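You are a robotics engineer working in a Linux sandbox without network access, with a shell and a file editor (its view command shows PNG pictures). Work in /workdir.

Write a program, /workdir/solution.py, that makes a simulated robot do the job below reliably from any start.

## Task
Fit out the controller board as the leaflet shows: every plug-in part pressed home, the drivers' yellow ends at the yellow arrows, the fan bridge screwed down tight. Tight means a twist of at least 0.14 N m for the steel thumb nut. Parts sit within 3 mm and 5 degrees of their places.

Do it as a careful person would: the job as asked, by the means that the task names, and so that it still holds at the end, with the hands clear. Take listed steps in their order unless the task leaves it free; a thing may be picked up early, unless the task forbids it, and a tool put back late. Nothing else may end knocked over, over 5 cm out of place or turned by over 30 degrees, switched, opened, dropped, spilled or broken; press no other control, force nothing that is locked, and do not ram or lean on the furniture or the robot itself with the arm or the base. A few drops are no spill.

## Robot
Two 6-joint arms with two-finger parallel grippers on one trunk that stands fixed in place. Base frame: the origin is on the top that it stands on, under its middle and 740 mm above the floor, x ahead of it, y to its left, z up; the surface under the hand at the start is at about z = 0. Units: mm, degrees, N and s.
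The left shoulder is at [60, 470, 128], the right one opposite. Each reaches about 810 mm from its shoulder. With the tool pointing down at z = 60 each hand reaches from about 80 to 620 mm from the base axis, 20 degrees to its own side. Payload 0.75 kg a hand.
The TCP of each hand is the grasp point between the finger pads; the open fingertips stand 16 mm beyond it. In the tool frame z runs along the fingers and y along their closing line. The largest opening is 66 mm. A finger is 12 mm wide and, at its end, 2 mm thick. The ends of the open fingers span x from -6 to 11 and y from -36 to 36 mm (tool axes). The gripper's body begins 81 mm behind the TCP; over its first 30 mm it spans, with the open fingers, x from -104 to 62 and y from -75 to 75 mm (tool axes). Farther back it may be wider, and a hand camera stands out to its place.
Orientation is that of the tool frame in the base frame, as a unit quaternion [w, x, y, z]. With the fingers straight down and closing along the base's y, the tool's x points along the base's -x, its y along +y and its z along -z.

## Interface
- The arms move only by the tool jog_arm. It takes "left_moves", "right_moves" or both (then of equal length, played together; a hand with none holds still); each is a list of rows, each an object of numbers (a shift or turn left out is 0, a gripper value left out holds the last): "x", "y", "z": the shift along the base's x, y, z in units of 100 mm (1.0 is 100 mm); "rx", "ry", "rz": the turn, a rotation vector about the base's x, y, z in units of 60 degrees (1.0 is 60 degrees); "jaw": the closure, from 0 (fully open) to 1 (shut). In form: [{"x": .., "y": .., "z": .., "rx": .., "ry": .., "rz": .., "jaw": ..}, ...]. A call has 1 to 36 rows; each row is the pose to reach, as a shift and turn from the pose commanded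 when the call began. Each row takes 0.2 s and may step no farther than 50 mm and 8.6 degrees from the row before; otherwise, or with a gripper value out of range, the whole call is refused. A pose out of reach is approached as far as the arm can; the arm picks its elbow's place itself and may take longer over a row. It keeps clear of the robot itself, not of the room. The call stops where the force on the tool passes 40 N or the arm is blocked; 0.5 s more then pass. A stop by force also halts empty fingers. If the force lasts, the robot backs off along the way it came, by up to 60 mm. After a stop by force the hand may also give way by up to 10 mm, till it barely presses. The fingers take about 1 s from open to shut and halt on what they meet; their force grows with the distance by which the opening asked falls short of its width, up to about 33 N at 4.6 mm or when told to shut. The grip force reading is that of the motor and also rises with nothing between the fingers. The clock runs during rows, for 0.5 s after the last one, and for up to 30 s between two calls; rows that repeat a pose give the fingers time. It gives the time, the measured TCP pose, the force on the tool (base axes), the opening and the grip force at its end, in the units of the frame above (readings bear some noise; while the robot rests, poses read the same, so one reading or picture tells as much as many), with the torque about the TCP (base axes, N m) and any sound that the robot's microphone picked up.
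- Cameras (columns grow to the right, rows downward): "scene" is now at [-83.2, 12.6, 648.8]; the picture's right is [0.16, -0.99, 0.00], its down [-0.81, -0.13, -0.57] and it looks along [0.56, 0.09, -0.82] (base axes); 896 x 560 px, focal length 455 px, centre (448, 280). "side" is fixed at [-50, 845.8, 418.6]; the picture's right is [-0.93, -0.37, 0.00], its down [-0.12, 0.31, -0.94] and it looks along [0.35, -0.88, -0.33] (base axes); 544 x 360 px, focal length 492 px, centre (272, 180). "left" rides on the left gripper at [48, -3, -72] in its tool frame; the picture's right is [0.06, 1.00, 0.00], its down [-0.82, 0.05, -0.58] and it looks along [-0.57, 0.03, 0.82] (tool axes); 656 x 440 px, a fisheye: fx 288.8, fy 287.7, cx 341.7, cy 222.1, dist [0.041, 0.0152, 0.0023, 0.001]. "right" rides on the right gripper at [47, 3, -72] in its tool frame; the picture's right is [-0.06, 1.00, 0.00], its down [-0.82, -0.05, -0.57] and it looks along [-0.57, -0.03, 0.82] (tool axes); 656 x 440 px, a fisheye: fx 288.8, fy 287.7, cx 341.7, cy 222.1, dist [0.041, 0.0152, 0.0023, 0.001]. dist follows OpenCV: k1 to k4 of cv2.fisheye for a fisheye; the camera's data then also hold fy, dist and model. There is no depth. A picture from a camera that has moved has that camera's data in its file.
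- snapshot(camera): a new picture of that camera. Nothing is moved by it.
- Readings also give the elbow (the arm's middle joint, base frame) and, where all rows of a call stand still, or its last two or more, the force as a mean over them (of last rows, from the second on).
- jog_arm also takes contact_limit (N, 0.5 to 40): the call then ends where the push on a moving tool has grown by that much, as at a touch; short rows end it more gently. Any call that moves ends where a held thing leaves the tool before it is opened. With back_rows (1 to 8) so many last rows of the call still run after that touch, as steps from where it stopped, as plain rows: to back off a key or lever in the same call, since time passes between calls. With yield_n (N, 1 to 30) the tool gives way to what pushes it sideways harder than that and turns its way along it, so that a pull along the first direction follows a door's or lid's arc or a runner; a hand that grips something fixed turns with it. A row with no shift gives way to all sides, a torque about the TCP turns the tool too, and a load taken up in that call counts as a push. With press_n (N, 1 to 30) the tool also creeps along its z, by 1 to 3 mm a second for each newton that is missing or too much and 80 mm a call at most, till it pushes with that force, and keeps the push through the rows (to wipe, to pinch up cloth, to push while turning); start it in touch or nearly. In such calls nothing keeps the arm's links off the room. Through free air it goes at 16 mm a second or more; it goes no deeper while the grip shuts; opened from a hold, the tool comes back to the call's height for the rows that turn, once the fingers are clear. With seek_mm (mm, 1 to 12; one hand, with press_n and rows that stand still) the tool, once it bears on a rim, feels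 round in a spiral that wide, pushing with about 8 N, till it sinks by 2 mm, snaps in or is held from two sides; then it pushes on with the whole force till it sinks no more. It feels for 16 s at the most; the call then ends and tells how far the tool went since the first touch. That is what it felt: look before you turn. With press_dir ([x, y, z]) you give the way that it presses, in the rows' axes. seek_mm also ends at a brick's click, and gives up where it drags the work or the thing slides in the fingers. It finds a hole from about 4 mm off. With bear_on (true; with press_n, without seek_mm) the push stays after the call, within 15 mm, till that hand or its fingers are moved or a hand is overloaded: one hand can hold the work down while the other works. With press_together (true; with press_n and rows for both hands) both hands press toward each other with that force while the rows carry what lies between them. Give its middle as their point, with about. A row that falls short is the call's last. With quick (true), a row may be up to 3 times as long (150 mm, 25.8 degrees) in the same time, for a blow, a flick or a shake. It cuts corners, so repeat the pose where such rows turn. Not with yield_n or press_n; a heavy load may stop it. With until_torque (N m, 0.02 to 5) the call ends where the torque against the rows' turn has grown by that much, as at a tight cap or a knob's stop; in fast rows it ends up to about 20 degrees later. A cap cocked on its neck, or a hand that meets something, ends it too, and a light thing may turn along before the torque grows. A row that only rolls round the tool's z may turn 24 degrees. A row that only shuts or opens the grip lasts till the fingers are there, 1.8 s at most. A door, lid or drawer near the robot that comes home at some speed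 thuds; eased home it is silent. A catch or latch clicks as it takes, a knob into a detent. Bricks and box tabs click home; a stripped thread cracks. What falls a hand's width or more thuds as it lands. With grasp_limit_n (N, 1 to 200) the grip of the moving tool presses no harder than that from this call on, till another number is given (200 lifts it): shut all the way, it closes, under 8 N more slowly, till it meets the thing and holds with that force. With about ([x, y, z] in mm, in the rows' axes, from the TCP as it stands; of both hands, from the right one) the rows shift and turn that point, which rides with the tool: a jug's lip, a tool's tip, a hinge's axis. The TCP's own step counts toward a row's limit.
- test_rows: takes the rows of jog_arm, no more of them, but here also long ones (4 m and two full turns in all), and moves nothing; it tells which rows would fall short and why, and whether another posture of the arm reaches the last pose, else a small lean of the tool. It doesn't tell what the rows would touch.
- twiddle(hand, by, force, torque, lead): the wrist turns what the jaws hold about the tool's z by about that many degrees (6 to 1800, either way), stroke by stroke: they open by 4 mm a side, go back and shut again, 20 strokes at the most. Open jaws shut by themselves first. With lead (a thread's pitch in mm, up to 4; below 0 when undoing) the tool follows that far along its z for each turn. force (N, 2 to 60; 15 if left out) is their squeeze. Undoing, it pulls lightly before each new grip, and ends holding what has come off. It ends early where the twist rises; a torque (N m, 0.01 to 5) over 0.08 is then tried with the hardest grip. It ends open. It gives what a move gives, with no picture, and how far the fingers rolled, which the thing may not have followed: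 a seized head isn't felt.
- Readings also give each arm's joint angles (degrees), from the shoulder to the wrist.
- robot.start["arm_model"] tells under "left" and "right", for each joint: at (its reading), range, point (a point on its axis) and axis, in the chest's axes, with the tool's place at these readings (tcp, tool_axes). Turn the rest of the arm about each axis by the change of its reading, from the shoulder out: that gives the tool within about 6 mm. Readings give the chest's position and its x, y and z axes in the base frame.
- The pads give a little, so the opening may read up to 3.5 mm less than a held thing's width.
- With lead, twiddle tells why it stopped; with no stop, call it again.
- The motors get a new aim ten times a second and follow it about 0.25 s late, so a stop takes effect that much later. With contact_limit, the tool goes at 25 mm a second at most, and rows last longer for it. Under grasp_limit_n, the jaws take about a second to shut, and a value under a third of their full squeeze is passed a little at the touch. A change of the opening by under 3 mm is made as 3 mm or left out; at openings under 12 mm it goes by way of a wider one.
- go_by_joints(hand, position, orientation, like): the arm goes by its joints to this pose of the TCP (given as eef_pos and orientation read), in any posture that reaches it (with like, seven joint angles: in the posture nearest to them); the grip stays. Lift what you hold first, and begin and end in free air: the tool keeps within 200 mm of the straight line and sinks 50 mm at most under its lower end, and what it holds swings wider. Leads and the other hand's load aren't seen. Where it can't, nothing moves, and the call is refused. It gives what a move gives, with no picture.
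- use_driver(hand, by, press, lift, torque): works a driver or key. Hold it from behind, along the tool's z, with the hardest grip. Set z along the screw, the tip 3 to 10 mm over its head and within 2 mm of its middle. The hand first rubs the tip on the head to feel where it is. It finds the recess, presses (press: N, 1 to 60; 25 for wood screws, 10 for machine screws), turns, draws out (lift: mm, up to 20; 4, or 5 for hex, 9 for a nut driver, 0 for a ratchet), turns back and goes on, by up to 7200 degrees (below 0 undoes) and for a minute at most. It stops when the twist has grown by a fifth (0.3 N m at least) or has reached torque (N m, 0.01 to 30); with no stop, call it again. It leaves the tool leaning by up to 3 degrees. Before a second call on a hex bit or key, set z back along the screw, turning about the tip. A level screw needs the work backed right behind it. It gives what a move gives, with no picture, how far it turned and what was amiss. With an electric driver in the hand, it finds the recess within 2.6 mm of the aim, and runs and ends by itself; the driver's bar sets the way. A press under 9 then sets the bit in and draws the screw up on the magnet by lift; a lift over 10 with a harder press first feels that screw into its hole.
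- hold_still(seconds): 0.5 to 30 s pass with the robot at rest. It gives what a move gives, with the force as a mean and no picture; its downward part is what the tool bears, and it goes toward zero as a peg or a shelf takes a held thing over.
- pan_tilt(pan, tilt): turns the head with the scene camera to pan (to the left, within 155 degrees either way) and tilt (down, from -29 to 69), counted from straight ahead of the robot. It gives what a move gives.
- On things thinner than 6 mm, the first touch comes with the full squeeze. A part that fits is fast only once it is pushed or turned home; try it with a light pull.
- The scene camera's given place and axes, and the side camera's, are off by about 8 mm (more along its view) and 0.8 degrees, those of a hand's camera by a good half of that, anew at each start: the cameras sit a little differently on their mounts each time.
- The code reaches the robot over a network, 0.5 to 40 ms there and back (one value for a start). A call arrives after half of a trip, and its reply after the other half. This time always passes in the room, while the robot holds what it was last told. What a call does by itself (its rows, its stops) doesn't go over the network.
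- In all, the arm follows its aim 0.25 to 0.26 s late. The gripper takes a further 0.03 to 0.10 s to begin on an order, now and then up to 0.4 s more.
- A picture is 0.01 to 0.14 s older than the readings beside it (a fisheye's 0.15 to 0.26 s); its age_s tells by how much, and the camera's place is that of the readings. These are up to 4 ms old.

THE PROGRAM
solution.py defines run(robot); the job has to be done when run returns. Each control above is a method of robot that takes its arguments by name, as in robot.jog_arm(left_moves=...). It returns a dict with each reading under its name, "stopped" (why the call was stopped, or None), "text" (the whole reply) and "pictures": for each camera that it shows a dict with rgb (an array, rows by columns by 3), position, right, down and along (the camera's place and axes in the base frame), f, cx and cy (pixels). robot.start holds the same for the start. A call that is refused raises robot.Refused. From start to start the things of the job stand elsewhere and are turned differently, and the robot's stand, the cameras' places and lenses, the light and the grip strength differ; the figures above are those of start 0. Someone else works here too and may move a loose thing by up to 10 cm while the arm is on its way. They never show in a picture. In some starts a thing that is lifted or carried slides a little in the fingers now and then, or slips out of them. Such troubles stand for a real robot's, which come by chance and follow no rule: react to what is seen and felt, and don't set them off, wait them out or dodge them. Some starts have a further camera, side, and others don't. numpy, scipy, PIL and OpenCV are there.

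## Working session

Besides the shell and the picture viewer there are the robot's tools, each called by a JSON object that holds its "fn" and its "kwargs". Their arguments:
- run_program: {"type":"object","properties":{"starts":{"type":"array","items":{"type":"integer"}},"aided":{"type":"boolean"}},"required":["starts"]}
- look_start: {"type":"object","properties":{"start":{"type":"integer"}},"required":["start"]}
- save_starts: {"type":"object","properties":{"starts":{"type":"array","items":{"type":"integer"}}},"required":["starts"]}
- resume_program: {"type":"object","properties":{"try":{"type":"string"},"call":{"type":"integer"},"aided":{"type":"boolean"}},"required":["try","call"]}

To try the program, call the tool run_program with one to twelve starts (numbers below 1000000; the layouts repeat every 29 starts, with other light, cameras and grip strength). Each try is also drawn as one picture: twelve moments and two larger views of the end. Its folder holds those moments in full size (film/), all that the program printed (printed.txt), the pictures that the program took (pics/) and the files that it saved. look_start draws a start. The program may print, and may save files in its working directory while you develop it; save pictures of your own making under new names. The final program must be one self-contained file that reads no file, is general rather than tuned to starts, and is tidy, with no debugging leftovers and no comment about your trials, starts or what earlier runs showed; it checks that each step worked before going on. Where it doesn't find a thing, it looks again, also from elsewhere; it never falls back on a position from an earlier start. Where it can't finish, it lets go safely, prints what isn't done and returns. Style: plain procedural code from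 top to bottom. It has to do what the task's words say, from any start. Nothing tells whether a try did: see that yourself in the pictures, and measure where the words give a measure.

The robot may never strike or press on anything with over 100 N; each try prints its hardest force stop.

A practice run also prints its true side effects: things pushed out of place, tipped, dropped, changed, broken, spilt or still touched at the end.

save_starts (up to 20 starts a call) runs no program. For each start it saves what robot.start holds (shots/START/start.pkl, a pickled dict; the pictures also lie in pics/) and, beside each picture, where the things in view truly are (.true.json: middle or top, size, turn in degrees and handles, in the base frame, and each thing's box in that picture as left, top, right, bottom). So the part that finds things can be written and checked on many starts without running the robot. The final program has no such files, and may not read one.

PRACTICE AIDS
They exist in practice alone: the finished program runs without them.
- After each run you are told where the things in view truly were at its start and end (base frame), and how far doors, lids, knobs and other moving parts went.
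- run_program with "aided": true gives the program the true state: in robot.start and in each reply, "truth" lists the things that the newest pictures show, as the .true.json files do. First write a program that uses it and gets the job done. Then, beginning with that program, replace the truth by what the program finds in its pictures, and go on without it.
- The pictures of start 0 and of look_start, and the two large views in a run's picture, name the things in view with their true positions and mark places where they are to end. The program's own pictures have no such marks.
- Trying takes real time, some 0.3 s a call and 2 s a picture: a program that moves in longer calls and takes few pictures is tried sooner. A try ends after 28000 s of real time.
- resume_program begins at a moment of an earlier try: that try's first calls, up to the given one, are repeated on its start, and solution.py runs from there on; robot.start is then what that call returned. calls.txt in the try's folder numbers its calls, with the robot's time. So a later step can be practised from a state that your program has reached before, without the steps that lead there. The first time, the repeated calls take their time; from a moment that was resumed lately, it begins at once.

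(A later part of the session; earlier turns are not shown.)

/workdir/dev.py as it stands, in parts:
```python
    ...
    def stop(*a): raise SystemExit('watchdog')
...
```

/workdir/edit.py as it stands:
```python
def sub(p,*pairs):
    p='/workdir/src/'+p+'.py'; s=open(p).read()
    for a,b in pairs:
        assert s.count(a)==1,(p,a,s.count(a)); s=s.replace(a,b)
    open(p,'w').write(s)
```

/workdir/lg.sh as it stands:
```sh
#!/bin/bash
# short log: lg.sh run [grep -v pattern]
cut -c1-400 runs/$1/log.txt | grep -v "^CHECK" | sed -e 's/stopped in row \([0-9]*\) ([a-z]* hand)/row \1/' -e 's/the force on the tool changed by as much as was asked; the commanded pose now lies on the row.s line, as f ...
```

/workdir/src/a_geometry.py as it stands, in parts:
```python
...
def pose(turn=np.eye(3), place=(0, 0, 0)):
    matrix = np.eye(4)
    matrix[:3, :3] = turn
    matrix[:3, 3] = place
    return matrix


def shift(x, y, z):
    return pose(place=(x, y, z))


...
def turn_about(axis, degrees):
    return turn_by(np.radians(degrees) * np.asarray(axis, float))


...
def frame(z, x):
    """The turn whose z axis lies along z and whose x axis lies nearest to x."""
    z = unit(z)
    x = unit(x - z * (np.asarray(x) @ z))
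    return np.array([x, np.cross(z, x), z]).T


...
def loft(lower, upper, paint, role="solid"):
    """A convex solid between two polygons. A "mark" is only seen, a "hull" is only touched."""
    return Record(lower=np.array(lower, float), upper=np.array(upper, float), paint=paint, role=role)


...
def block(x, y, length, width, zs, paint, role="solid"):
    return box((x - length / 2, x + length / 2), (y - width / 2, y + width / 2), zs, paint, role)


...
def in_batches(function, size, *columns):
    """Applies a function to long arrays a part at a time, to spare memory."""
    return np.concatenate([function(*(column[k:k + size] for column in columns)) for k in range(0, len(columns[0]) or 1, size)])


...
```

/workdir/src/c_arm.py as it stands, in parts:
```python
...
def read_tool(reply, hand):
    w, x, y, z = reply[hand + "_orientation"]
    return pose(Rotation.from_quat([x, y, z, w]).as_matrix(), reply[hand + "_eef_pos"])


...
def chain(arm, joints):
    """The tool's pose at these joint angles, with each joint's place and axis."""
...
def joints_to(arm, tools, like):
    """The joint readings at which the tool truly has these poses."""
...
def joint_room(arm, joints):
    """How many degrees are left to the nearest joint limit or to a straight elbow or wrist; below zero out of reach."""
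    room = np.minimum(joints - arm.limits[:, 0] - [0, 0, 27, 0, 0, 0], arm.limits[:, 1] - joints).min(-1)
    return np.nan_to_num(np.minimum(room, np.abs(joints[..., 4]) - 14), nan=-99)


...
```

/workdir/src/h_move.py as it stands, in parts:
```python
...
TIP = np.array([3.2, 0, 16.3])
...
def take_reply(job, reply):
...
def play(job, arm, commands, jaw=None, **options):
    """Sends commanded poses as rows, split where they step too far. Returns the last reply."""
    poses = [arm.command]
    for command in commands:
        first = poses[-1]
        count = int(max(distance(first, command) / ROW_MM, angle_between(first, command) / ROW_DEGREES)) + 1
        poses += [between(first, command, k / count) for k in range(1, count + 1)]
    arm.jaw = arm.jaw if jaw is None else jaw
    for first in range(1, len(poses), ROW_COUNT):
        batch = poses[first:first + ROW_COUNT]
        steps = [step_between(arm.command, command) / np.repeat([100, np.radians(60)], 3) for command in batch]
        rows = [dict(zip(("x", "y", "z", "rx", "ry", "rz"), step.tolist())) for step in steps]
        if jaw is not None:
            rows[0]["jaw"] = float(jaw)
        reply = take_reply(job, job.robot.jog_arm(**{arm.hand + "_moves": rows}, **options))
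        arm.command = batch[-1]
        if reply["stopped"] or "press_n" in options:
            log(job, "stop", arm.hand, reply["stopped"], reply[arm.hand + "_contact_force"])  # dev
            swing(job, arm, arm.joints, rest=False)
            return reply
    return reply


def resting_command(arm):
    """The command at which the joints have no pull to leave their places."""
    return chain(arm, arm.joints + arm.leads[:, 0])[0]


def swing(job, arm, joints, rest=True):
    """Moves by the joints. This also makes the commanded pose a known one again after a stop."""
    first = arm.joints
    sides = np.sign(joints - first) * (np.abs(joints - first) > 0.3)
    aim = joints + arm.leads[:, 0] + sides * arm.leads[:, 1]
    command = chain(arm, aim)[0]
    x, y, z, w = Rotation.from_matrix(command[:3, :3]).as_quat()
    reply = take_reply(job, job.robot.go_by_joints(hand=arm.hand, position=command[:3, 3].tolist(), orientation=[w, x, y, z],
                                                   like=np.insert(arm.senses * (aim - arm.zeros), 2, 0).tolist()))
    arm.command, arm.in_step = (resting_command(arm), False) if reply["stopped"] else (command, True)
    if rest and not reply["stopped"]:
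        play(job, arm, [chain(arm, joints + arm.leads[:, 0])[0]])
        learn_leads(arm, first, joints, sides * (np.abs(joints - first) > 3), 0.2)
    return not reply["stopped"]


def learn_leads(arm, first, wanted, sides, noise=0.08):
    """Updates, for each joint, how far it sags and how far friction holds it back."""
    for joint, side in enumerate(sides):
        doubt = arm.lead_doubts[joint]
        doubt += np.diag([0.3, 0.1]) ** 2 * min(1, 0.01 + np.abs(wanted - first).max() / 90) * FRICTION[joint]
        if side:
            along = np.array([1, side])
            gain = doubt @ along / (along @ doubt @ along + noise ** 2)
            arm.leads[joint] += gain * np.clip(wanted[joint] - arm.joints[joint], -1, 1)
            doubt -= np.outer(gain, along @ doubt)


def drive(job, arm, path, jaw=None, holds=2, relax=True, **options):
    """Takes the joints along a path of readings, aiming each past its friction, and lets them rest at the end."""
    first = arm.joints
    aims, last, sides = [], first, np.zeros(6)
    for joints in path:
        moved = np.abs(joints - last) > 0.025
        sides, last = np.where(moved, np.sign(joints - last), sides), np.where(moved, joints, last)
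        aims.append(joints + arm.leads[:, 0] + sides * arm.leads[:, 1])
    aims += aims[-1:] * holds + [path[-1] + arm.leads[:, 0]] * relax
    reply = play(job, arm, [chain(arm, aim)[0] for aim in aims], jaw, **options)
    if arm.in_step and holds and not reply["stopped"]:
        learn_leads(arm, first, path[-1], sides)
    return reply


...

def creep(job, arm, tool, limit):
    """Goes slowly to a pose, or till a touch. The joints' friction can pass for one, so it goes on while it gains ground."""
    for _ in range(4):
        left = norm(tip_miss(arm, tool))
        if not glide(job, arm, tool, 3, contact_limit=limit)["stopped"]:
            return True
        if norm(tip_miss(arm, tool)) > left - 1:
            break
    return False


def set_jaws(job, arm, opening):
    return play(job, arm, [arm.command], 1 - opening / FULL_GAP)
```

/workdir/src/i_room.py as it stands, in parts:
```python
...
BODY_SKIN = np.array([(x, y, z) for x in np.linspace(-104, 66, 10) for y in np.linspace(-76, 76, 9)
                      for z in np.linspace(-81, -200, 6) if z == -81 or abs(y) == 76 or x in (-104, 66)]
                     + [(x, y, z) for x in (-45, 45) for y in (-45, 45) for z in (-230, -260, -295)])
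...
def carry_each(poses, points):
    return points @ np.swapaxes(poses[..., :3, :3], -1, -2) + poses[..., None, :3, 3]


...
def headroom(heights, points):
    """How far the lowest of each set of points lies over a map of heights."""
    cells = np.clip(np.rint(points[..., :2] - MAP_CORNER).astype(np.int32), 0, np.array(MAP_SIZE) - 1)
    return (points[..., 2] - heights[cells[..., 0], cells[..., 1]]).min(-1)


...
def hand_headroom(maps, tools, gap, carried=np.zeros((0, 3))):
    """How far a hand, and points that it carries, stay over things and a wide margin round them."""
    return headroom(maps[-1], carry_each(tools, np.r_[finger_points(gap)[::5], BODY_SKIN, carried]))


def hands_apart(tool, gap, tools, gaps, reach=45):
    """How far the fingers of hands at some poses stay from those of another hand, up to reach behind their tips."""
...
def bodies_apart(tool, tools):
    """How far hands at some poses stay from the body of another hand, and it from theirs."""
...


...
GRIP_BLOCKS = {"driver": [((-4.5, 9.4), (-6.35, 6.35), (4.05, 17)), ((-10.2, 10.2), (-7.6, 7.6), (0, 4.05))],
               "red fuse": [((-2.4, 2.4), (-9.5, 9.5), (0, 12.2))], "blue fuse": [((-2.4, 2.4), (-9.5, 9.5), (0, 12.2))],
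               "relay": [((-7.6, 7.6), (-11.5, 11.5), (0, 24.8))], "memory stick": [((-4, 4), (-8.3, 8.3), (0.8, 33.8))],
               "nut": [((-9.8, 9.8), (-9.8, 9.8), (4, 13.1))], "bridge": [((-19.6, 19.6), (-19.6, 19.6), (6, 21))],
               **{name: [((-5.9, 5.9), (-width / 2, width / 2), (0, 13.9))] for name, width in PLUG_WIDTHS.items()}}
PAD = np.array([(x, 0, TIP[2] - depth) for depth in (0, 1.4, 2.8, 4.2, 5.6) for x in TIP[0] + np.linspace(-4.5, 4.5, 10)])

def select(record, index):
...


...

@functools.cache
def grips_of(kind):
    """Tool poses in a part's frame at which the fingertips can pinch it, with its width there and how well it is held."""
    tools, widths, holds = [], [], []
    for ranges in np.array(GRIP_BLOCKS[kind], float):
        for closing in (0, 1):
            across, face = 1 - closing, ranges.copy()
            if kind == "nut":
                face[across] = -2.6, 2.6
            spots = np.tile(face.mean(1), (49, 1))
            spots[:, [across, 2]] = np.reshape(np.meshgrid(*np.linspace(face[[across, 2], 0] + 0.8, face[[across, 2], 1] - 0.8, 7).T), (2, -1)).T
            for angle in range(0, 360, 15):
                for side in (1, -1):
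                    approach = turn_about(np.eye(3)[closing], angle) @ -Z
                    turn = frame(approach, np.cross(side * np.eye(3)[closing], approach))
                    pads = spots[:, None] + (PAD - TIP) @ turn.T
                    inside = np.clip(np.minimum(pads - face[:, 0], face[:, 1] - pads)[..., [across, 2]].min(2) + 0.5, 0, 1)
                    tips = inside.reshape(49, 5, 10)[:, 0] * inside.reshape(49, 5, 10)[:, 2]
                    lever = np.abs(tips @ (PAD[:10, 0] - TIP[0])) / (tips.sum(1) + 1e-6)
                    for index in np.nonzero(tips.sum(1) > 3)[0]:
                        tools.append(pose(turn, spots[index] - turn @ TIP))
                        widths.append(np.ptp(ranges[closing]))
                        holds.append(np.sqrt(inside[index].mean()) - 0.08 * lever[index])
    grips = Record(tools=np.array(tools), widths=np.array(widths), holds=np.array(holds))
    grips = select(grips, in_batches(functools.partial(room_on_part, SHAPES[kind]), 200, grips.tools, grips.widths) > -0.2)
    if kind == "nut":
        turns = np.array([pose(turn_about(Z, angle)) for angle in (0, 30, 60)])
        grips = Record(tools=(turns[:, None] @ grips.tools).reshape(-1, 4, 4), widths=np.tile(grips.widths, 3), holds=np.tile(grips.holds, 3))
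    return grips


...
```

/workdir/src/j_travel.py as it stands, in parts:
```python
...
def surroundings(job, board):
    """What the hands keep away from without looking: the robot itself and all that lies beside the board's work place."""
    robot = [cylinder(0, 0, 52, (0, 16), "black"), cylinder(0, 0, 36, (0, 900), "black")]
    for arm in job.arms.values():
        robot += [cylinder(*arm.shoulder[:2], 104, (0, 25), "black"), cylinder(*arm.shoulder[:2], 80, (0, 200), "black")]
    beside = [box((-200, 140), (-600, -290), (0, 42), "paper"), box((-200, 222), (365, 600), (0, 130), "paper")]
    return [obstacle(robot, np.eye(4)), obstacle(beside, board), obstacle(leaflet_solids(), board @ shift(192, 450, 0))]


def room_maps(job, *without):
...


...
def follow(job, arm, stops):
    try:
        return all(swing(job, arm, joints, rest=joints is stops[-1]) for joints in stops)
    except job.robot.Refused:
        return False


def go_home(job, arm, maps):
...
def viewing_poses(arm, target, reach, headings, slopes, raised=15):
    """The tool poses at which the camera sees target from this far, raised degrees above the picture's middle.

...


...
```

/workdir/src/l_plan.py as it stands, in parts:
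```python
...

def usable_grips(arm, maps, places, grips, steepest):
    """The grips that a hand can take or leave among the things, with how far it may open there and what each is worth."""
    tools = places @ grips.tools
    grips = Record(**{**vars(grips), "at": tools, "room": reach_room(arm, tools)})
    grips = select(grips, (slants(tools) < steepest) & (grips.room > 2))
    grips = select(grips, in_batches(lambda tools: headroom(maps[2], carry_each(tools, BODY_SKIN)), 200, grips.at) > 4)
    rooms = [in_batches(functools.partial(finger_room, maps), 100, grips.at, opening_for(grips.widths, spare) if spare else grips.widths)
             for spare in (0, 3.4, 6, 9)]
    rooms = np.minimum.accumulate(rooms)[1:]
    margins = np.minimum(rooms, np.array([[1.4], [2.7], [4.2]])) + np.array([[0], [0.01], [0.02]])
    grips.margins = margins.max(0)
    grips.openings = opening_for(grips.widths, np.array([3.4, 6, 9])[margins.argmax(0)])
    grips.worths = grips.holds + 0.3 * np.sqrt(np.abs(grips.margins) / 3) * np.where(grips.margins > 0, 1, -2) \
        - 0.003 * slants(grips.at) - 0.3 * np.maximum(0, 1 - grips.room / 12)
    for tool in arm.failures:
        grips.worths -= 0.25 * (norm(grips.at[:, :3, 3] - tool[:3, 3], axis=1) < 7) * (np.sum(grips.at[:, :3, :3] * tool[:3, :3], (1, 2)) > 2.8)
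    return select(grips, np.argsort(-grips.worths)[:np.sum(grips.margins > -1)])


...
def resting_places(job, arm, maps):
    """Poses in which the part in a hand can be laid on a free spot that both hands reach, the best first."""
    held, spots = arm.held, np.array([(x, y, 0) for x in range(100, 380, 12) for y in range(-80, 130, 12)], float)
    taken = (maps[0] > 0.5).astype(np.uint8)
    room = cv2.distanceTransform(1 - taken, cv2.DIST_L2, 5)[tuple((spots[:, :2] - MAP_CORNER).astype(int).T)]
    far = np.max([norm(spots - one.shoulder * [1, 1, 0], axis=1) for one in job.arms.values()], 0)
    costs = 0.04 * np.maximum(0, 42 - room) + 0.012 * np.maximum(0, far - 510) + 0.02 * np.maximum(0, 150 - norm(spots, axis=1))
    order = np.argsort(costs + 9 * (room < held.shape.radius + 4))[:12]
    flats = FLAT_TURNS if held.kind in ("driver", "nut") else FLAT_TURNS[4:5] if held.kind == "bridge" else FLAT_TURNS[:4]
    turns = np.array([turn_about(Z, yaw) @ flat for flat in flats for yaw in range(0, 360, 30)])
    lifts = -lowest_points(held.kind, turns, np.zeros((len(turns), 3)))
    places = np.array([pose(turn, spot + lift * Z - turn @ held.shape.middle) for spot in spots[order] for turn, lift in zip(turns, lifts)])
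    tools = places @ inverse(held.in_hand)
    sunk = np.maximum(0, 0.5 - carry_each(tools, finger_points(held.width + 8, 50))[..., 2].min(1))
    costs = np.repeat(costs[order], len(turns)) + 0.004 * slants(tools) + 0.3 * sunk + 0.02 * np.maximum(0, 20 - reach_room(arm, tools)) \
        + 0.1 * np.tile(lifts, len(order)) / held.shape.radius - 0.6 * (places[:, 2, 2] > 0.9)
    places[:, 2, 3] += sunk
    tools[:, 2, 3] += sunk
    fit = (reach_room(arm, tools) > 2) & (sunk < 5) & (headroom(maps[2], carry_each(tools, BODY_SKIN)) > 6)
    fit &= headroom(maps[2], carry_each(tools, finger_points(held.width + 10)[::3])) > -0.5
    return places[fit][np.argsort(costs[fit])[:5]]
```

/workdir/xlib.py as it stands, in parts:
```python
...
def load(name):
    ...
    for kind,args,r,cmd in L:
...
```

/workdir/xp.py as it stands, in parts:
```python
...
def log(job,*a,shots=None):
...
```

View /workdir/v/a.png

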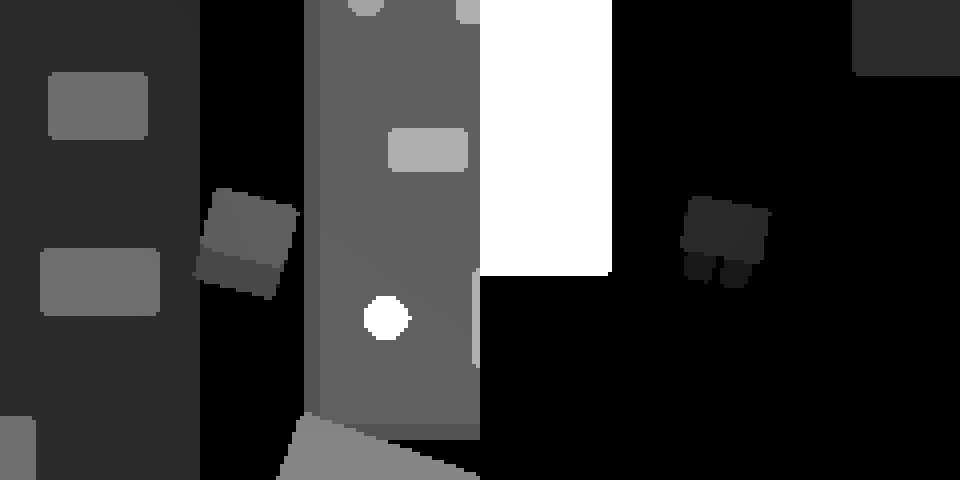

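```bash
cd /workdir; ./lg.sh 026_start3 "reach\|lined\|stock" 150 | head -30; ./lg.sh 026_start0 "reach\|lined\|stock\|held" 130 | tail -22 | head -12; ls runs/026_start3/film; cat t41.py
```

```text
54/62/36 === task 6 relay 
93/71/37 inspect relay trust 0.52 met 0.77 ok #1
93/71/39 plan right worth 2.12 hold 1.00 margin 3.0 slant 45 width 23.0 up [ 1. 0.01 -0.01] 
108/81/39 stop right row 6: CONTACT [0.7, 2.6, -0.2] 
114/85/39 at grip [ 0.93 -0.5 0.1 ] gap 32.0 F [-0.1, -3.4, 0.9] 
114/86/40 shut 21.8 of 23.0 
116/88/40 held right met 0.66 gap 21.8 moved [-0. 0. -0.1 -0.3 -0.1 0.4] fix [ 0.5 0.1 -0.2 0.1 0. 0. ] #4
121/91/41 takers 193 True 
121/92/41 held right met 0.53 gap 21.8 moved [ 0. 0. -0.3 -0.8 0. 0.2] fix [-0.4 -0.6 -0.4 0. 0.1 -0. ] #5
121/92/41 meeting [209.37 -11.14 113.01] q [-51. -45. 70. -60. 89. 100.] slants 63.0 74.0 worth 1.30 hold 1.00 
136/103/42 at grip [-1.06 0.49 -0.23] gap 21.0 F [0.4, 0.8, -0.4] 
137/104/42 shut 14.2 of 15.2 
149/112/42 held left met 0.42 gap 14.2 moved [ 2.2 0.1 -1.1 -0.5 8.4 0.2] fix [-0.2 0. -0.1 -0. 0.1 0.1] #8
154/116/42 held left met 0.35 gap 14.2 moved [-2.2 0.3 2.2 -0.2 -5.7 2.3] fix [-0.1 0.1 0. -0. -0. 0. ] #9
163/122/42 lowered to 3.9000000000000004 [-1.19 0.58 5.25] F [-0.8, 0.0, 3.5] 
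166/123/42 push 10 [-1.1 0.58 5.23] F [-0.6, 1.3, 27.3] gap 14.2 
169/124/42 push 20 [-1.27 0.45 5.09] F [0.2, 2.2, 32.7] gap 14.2 
174/129/43 left true [277.0, 152.0, 39.0] yaw 93.0 tilt 0, off [ 1.7 -4.2 -8.7] tilt 0 
184/137/43 press 5 [ 5.69 -0.04 8.55] F [3.8, 3.3, 29.0] 
187/138/43 stop left row 10: the force on the tool passed its limit at 40 N (the readings are from after the stop); the commanded pose is now the meas
188/139/43 press 30 [ 9.04 -0.22 8.56] F [0.9, -1.2, 3.0] 
188/140/43 eased [ 9.04 -0.27 8.45] F [1.4, -0.2, 2.3] 
200/151/44 inspect relay trust -0.04 met 0.09 true [304.0, 141.0, 28.0] yaw 95.0 tilt 79, off [-6.6 4.3 -2.2] tilt 148 #10
890/701/309 done 6 relay False rss 327 
623/415/122 take failed 
638/424/123 inspect relay trust 0.50 met 0.75 ok #38
638/424/125 plan right worth 2.10 hold 0.96 margin 3.0 slant 1 width 23.0 up [-1. 0.01 0. ] 
638/424/126 no way to hover right 
638/424/126 take failed 
653/433/128 inspect relay trust 0.51 met 0.76 ok #39
653/433/130 plan right worth 2.09 hold 0.92 margin 3.0 slant 15 width 23.0 up [-1. 0.01 -0. ] 
653/433/131 no way to hover right 
653/433/131 take failed 
668/442/133 inspect relay trust 0.48 met 0.73 ok #40
668/442/136 plan right worth 2.00 hold 1.00 margin 3.0 slant 1 width 23.0 up [-1. 0.01 -0. ] 
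668/442/137 no way to hover right 
00_0s.png
01_19s.png
02_52s.png
03_103s.png
04_130s.png
05_187s.png
06_230s.png
07_365s.png
08_464s.png
09_592s.png
10_845s.png
11_914s.png
from xp import *
import resource
rss=lambda:resource.getrusage(resource.RUSAGE_SELF).ru_maxrss//1024
print('import',rss())
job,V,T,D=load_job(3); print('views',rss())
job.fitted=[]; job.tasks=task_list(job.board.pose)
F=find_fixtures(job,V); print('fixtures',rss()); job.things=F
P=find_parts(job,V,[k for k,_ in job.tasks]); print('parts',rss(),len(P))
job.things+=P
for a in job.arms.values(): a.failures=[]
job.free_spots=[]
for kind,goals in job.tasks[8:9]:
    t=[t for t in P if t.kind==kind][0]; t0=time.time(); p=best_plan(job,t,goals); print(kind,p and (p.arm.hand,p.aside,round(p.worth,2)),'%.1f s'%(time.time()-t0),rss())
```

```bash
cd /workdir; cp -r src /tmp/src_before_026fix; cat edit.py; cat > /tmp/e1.py <<'E'
import sys; sys.path.insert(0,'/workdir')
from edit import sub
s=open('/workdir/src/h_move.py').read()
a=s.index('def resting_command'); b=s.index('def learn_leads')
s=s[:a]+'''def resting_command(arm):
    """The command at which the joints have no pull to leave their places."""
    return chain(arm, arm.joints + arm.leads[:, 0])[0]


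def send_joints(job, arm, aim):
    """Asks for a move by the joints. Returns the reply, or None if the robot refuses it."""
    command = chain(arm, aim)[0]
    x, y, z, w = Rotation.from_matrix(command[:3, :3]).as_quat()
    try:
        reply = job.robot.go_by_joints(hand=arm.hand, position=command[:3, 3].tolist(), orientation=[w, x, y, z],
                                       like=np.insert(arm.senses * (aim - arm.zeros), 2, 0).tolist())
    except job.robot.Refused:
        return None
    arm.command, arm.in_step = (read_tool(reply, arm.hand), False) if reply["stopped"] else (command, True)
    return take_reply(job, reply)


def rejoin(job, arm):
    """Makes the commanded pose a known one again after a stop."""
    if not send_joints(job, arm, arm.joints + arm.leads[:, 0]):
        arm.command, arm.in_step = read_tool(job.reply, arm.hand), False


def swing(job, arm, joints, rest=True):
    """Moves by the joints, or by rows along the same way where that is refused. Returns whether it got there."""
    first = arm.joints
    sides = np.sign(joints - first) * (np.abs(joints - first) > 0.3)
    reply = send_joints(job, arm, joints + arm.leads[:, 0] + sides * arm.leads[:, 1])
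    if reply is None:
        reply = drive(job, arm, np.linspace(first, joints, int(np.abs(joints - first).max() / 4) + 2)[1:])
    elif rest and not reply["stopped"]:
        reply = play(job, arm, [chain(arm, joints + arm.leads[:, 0])[0]])
        learn_leads(arm, first, joints, sides * (np.abs(joints - first) > 3), 0.2)
    if reply["stopped"]: log(job, "swing stopped", arm.hand, reply["stopped"])  # dev
    return not reply["stopped"]


'''+s[b:]
a=s.index('def creep'); b=s.index('def set_jaws')
s=s[:a]+s[b:]
open('/workdir/src/h_move.py','w').write(s)
sub('h_move',('            swing(job, arm, arm.joints, rest=False)\n','            rejoin(job, arm)\n'),
 ('def drive(job, arm, path, jaw=None, holds=2, relax=True, **options):\n    """Takes the joints along a path of readings, aiming each past its friction, and lets them rest at the end."""',
  'def drive(job, arm, path, jaw=None, holds=2, touching=False, **options):\n    """Takes the joints along a path of readings, aiming each past its friction, and lets them rest at the end."""'),
 ('[path[-1] + arm.leads[:, 0]] * relax','[path[-1] + arm.leads[:, 0]]'),
 ('if arm.in_step and holds and not reply["stopped"]:','if arm.in_step and holds and not touching and not reply["stopped"]:'))
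sub('j_travel',('''    try:
        return all(swing(job, arm, joints, rest=joints is stops[-1]) for joints in stops)
    except job.robot.Refused:
        return False
''','''    return all(swing(job, arm, joints, rest=joints is stops[-1]) for joints in stops)
'''),
 ('''    beside = [box((-200, 140), (-600, -290), (0, 42), "paper"), box((-200, 222), (365, 600), (0, 130), "paper")]
''','''    cloth = loft(block(-30, -445, 340, 310, (0, 0), "paper").lower, block(-30, -460, 300, 280, (42, 42), "paper").lower, "paper")
    beside = [cloth, box((-200, 222), (365, 600), (0, 130), "paper")]
'''))
s=open('/workdir/src/i_room.py').read()
a=s.index('@functools.cache\ndef grips_of'); b=s.index('    grips = Record(tools=np.array(tools), widths=np.array(widths), holds=np.array(holds))')
s=s[:a]+'''@functools.cache
def grips_of(kind):
    """Tool poses in a part's frame at which the fingertips can pinch it, with its width there and how well it is held."""
    tools, widths, holds = [], [], []
    pinches = [(ranges, closing) for ranges in GRIP_BLOCKS[kind] for closing in (0, 1)] + [(END_BLOCKS.get(kind), 2)]
    for ranges, closing in pinches[:len(pinches) - (kind not in END_BLOCKS)]:
        face, across = np.array(ranges, float), np.delete(np.arange(3), closing)
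        if kind == "nut":
            face[across[0]] = -2.6, 2.6
        spots = np.tile(face.mean(1), (49, 1))
        spots[:, across] = np.reshape(np.meshgrid(*np.linspace(face[across, 0] + 0.8, face[across, 1] - 0.8, 7).T), (2, -1)).T
        for angle, side in itertools.product(range(0, 360, 15), (1, -1)):
            approach = turn_about(np.eye(3)[closing], angle) @ -np.eye(3)[across[1]]
            turn = frame(approach, np.cross(side * np.eye(3)[closing], approach))
            pads = spots[:, None] + (PAD - TIP) @ turn.T
            inside = np.clip(np.minimum(pads - face[:, 0], face[:, 1] - pads)[..., across].min(2) + 0.5, 0, 1)
            tips = inside.reshape(49, 5, 10)[:, 0] * inside.reshape(49, 5, 10)[:, 2]
            lever = np.abs(tips @ (PAD[:10, 0] - TIP[0])) / (tips.sum(1) + 1e-6)
            for index in np.nonzero(tips.sum(1) > 3)[0]:
                tools.append(pose(turn, spots[index] - turn @ TIP))
                widths.append(np.ptp(face[closing]))
                holds.append(np.sqrt(inside[index].mean()) - 0.08 * lever[index] - 0.25 * (closing == 2))
'''+s[b:]
s=s.replace('''    pinches = [(ranges, closing) for ranges in GRIP_BLOCKS[kind] for closing in (0, 1)] + [(END_BLOCKS.get(kind), 2)]
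    for ranges, closing in pinches[:len(pinches) - (kind not in END_BLOCKS)]:
''','''    pinches = [(ranges, closing) for ranges in GRIP_BLOCKS[kind] for closing in (0, 1)]
    for ranges, closing in pinches + [(ranges, 2) for name, ranges in END_BLOCKS.items() if name == kind]:
''')
s=s.replace('PAD = np.array(','''# The blocks by which some may be pinched from end to end, where their sides cannot be got at.
END_BLOCKS = {"red fuse": ((-2.3, 2.3), (-5.5, 5.5), (-6.8, 12.2)), "blue fuse": ((-2.3, 2.3), (-5.5, 5.5), (-6.8, 12.2)),
              **{name: ((-3.2, 3.2), (0.4 - width / 2, width / 2 - 0.4), (-8.1, 13.9)) for name, width in PLUG_WIDTHS.items()}}
PAD = np.array(''')
open('/workdir/src/i_room.py','w').write(s)
sub('l_plan',('''    grips = select(grips, in_batches(lambda tools: headroom(maps[2], carry_each(tools, BODY_SKIN)), 200, grips.at) > 4)
''','''    grips = select(grips, in_batches(functools.partial(body_headroom, maps), 200, grips.at) > 4)
'''),
('def usable_grips(','''def body_headroom(maps, tools):
    """How far the hand's body stays over things at these poses, and over a wide margin round them on its way there."""
    return np.minimum(headroom(maps[2], carry_each(tools, BODY_SKIN)),
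                      headroom(maps[-1], carry_each(tools @ shift(0, 0, -STANDOFF), BODY_SKIN)) - 4)


def usable_grips('''),
('0.02 * np.maximum(0, 150 - norm(spots, axis=1))','0.02 * np.maximum(0, 175 - norm(spots, axis=1))'),
('(headroom(maps[2], carry_each(tools, BODY_SKIN)) > 6)','(body_headroom(maps, tools) > 6)'))
E
python3 /tmp/e1.py; cat > t43.py <<'E'
from xp import *
job,more=pickle.load(open(f'runs/026_start6/ck/318.pkl','rb'))
job.surroundings=surroundings(job,job.board.pose); maps=room_maps(job)
L,R=job.arms['left'],job.arms['right']
for place in ((240,10,140),(260,20,140),(260,40,150)):
  for head in (75,90):
    for tilt in (25,35):
        for roll in (0,180):
            turn=turn_about(Z,head)@turn_about(Y,tilt)@frame(-Z,Y)@turn_about(Z,roll)
            tool=pose(turn,np.array(place)-turn@TIP)
            q=joints_to(L,tool,UPRIGHT_WRIST)
            out=[]
            for dh in (-30,30):
                for slope in (50,):
                    t=viewing_poses(R,np.array(place,float),150,[head+dh],[slope]); qr=joints_to(R,t,UPRIGHT_WRIST)
                    out.append('%d: room %.0f head %.0f body %.0f fing %.0f'%(dh,joint_room(R,qr)[0],hand_headroom(maps,t,66)[0],bodies_apart(tool,t)[0],hands_apart(tool,15,t,np.array([66.]),100)[0]))
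            print(place,head,tilt,roll,'z',turn[:,2].round(1),'L room %.0f'%joint_room(L,q),q.round(),*out)
E
timeout 100 python3 t43.py
```

```text
def sub(p,*pairs):
    p='/workdir/src/'+p+'.py'; s=open(p).read()
    for a,b in pairs:
        assert s.count(a)==1,(p,a,s.count(a)); s=s.replace(a,b)
    open(p,'w').write(s)
(240, 10, 140) 75 25 0 z [-0.1 -0.4 -0.9] L room 46 [ 62. -64.  77.  17.  60.  40.] -30: room 45 head 159 body -23 fing 15 30: room 50 head 159 body -31 fing 14
(240, 10, 140) 75 25 180 z [-0.1 -0.4 -0.9] L room 35 [  63.  -65.   78.   17.   60. -140.] -30: room 45 head 159 body -34 fing 18 30: room 50 head 159 body -25 fing 11
(240, 10, 140) 75 35 0 z [-0.1 -0.6 -0.8] L room 37 [ 59. -67.  86.  29.  51.  28.] -30: room 45 head 159 body -1 fing 24 30: room 50 head 159 body -3 fing 17
(240, 10, 140) 75 35 180 z [-0.1 -0.6 -0.8] L room 23 [  60.  -68.   87.   30.   51. -152.] -30: room 45 head 159 body -8 fing 22 30: room 50 head 159 body -3 fing 19
(240, 10, 140) 90 25 0 z [-0.  -0.4 -0.9] L room 40 [ 65. -67.  81.  10.  54.  59.] -30: room 39 head 159 body -23 fing 15 30: room 51 head 159 body -31 fing 14
(240, 10, 140) 90 25 180 z [-0.  -0.4 -0.9] L room 40 [  66.  -67.   82.   10.   54. -120.] -30: room 39 head 159 body -34 fing 18 30: room 51 head 159 body -25 fing 11
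(240, 10, 140) 90 35 0 z [-0.  -0.6 -0.8] L room 28 [ 63. -71.  90.  21.  42.  49.] -30: room 39 head 159 body -1 fing 24 30: room 51 head 159 body -3 fing 17
(240, 10, 140) 90 35 180 z [-0.  -0.6 -0.8] L room 27 [  64.  -72.   91.   21.   41. -131.] -30: room 39 head 159 body -8 fing 22 30: room 51 head 159 body -3 fing 19
(260, 20, 140) 75 25 0 z [-0.1 -0.4 -0.9] L room 47 [ 59. -64.  77.  17.  61.  37.] -30: room 45 head 159 body -23 fing 15 30: room 52 head 159 body -31 fing 14
(260, 20, 140) 75 25 180 z [-0.1 -0.4 -0.9] L room 32 [  60.  -65.   78.   18.   61. -143.] -30: room 45 head 159 body -34 fing 18 30: room 52 head 159 body -25 fing 11
(260, 20, 140) 75 35 0 z [-0.1 -0.6 -0.8] L room 39 [ 56. -67.  85.  30.  53.  25.] -30: room 45 head 159 body -1 fing 24 30: room 52 head 159 body -3 fing 17
(260, 20, 140) 75 35 180 z [-0.1 -0.6 -0.8] L room 20 [  57.  -68.   86.   31.   53. -155.] -30: room 45 head 159 body -8 fing 22 30: room 52 head 159 body -3 fing 19
(260, 20, 140) 90 25 0 z [-0.  -0.4 -0.9] L room 41 [ 62. -67.  81.  11.  55.  55.] -30: room 39 head 159 body -23 fing 15 30: room 45 head 159 body -31 fing 14
(260, 20, 140) 90 25 180 z [-0.  -0.4 -0.9] L room 40 [  63.  -67.   82.   12.   54. -124.] -30: room 39 head 159 body -34 fing 18 30: room 45 head 159 body -25 fing 11
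(260, 20, 140) 90 35 0 z [-0.  -0.6 -0.8] L room 29 [ 60. -71.  90.  23.  43.  44.] -30: room 39 head 159 body -1 fing 24 30: room 45 head 159 body -3 fing 17
(260, 20, 140) 90 35 180 z [-0.  -0.6 -0.8] L room 29 [  60.  -71.   91.   23.   43. -135.] -30: room 39 head 159 body -8 fing 22 30: room 45 head 159 body -3 fing 19
(260, 40, 150) 75 25 0 z [-0.1 -0.4 -0.9] L room 48 [ 58. -68.  80.  18.  62.  35.] -30: room 48 head 169 body -23 fing 15 30: room 48 head 169 body -31 fing 14
(260, 40, 150) 75 25 180 z [-0.1 -0.4 -0.9] L room 30 [  58.  -68.   81.   18.   62. -144.] -30: room 48 head 169 body -34 fing 18 30: room 48 head 169 body -25 fing 11
(260, 40, 150) 75 35 0 z [-0.1 -0.6 -0.8] L room 41 [ 54. -70.  88.  30.  55.  24.] -30: room 48 head 169 body -1 fing 24 30: room 48 head 169 body -3 fing 17
(260, 40, 150) 75 35 180 z [-0.1 -0.6 -0.8] L room 19 [  55.  -71.   89.   31.   54. -156.] -30: room 48 head 169 body -8 fing 22 30: room 48 head 169 body -3 fing 19
(260, 40, 150) 90 25 0 z [-0.  -0.4 -0.9] L room 42 [ 60. -70.  84.  12.  56.  54.] -30: room 42 head 169 body -23 fing 15 30: room 38 head 169 body -31 fing 14
(260, 40, 150) 90 25 180 z [-0.  -0.4 -0.9] L room 41 [  61.  -71.   85.   12.   55. -125.] -30: room 42 head 169 body -34 fing 18 30: room 38 head 169 body -25 fing 11
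(260, 40, 150) 90 35 0 z [-0.  -0.6 -0.8] L room 30 [ 58. -74.  93.  24.  44.  43.] -30: room 42 head 169 body -1 fing 24 30: room 38 head 169 body -3 fing 17
(260, 40, 150) 90 35 180 z [-0.  -0.6 -0.8] L room 30 [  59.  -75.   94.   24.   44. -137.] -30: room 42 head 169 body -8 fing 22 30: room 38 head 169 body -3 fing 19
```

```bash
cd /workdir; cat > t43.py <<'E'
from xp import *
job,more=pickle.load(open(f'runs/026_start6/ck/318.pkl','rb'))
job.surroundings=surroundings(job,job.board.pose); maps=room_maps(job)
L,R=job.arms['left'],job.arms['right']
for place in ((260,20,110),(260,20,140)):
  for head in (75,):
    for tilt in (35,50,65):
        for roll in (0,):
            turn=turn_about(Z,head)@turn_about(Y,tilt)@frame(-Z,Y)@turn_about(Z,roll)
            tool=pose(turn,np.array(place)-turn@TIP)
            q=joints_to(L,tool,UPRIGHT_WRIST)
            print(place,head,tilt,roll,'L room %.0f'%joint_room(L,q),q.round(),'head %.0f'%hand_headroom(maps,tool,15))
            for a in (-28,28):
              for lean in (10,):
                sight=-turn@turn_about(Z,a)@turn_about(X,lean)@(Y*np.sign(turn[2,1]))
                rolls=range(0,360,30)
                t=np.array([pose(frame(sight,X)@turn_about(Z,r)@turn_about(X,-15),place-150*sight) for r in rolls])@R.grip
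                qr=joints_to(R,t,UPRIGHT_WRIST)
                M=np.array([joint_room(R,qr),hand_headroom(maps,t,66),bodies_apart(tool,t),hands_apart(tool,15,t,np.full(len(t),66.),100)]).T
                print('   ',a,sight.round(2),'dot z %.2f'%(sight@turn[:,2]),[(r,m.round().astype(int).tolist()) for r,m in zip(rolls,M) if m.min()>10])
E
timeout 100 python3 t43.py
```

```text
(260, 20, 110) 75 35 0 L room 35 [ 56. -65.  88.  33.  49.  21.] head 83
    -28 [-0.29  0.71 -0.64] dot z 0.17 [(0, [46, 25, 38, 32]), (30, [33, 20, 62, 32]), (60, [19, 51, 51, 26]), (120, [28, 110, 28, 10]), (150, [44, 122, 12, 11]), (300, [43, 34, 21, 14]), (330, [47, 18, 34, 27])]
    28 [ 0.61  0.47 -0.64] dot z 0.17 [(0, [17, 30, 61, 34]), (30, [32, 40, 53, 35]), (240, [35, 124, 10, 13]), (270, [19, 112, 23, 10])]
(260, 20, 110) 75 50 0 L room 31 [ 51. -66.  98.  60.  45.  -7.] head 81
    -28 [-0.34  0.53 -0.78] dot z 0.17 [(0, [46, 59, 37, 32]), (30, [34, 65, 62, 32]), (90, [34, 116, 38, 18]), (120, [49, 125, 29, 11]), (300, [39, 69, 21, 13]), (330, [46, 60, 33, 26])]
    28 [ 0.56  0.29 -0.78] dot z 0.17 [(0, [15, 73, 61, 33]), (30, [28, 74, 53, 35]), (270, [45, 128, 22, 10]), (300, [29, 118, 37, 17]), (330, [15, 108, 49, 25])]
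(260, 20, 110) 75 65 0 L room 37 [ 47. -63. 105.  87.  51. -34.] head 60
    -28 [-0.39  0.32 -0.86] dot z 0.17 [(0, [49, 97, 37, 32]), (30, [25, 108, 61, 32]), (90, [46, 129, 39, 18]), (120, [30, 138, 30, 11]), (300, [27, 104, 20, 13]), (330, [41, 99, 31, 25])]
    28 [ 0.5   0.08 -0.86] dot z 0.17 [(300, [48, 132, 37, 17]), (330, [40, 124, 48, 25])]
(260, 20, 140) 75 35 0 L room 39 [ 56. -67.  85.  30.  53.  25.] head 113
    -28 [-0.29  0.71 -0.64] dot z 0.17 [(0, [47, 55, 38, 32]), (30, [33, 50, 62, 32]), (60, [21, 81, 51, 26]), (90, [17, 130, 37, 16]), (120, [33, 140, 28, 10]), (150, [49, 152, 12, 11]), (300, [45, 64, 21, 14]), (330, [50, 48, 34, 27])]
    28 [ 0.61  0.47 -0.64] dot z 0.17 [(0, [15, 60, 61, 34]), (30, [31, 70, 53, 35]), (240, [40, 154, 10, 13]), (270, [25, 142, 23, 10])]
(260, 20, 140) 75 50 0 L room 33 [ 51. -69.  95.  56.  47.  -0.] head 111
    -28 [-0.34  0.53 -0.78] dot z 0.17 [(0, [48, 89, 37, 32]), (30, [37, 95, 62, 32]), (90, [38, 146, 38, 18]), (120, [50, 155, 29, 11]), (300, [38, 99, 21, 13]), (330, [48, 90, 33, 26])]
    28 [ 0.56  0.29 -0.78] dot z 0.17 [(0, [17, 103, 61, 33]), (30, [30, 104, 53, 35]), (270, [51, 158, 22, 10]), (300, [34, 148, 37, 17]), (330, [21, 138, 49, 25])]
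(260, 20, 140) 75 65 0 L room 37 [ 47. -67. 103.  82.  51. -27.] head 90
    -28 [-0.39  0.32 -0.86] dot z 0.17 [(0, [50, 127, 37, 32]), (30, [21, 138, 61, 32]), (90, [41, 159, 39, 18]), (120, [23, 168, 30, 11]), (300, [22, 134, 20, 13]), (330, [40, 129, 31, 25])]
    28 [ 0.5   0.08 -0.86] dot z 0.17 [(300, [42, 162, 37, 17]), (330, [45, 154, 48, 25])]
```

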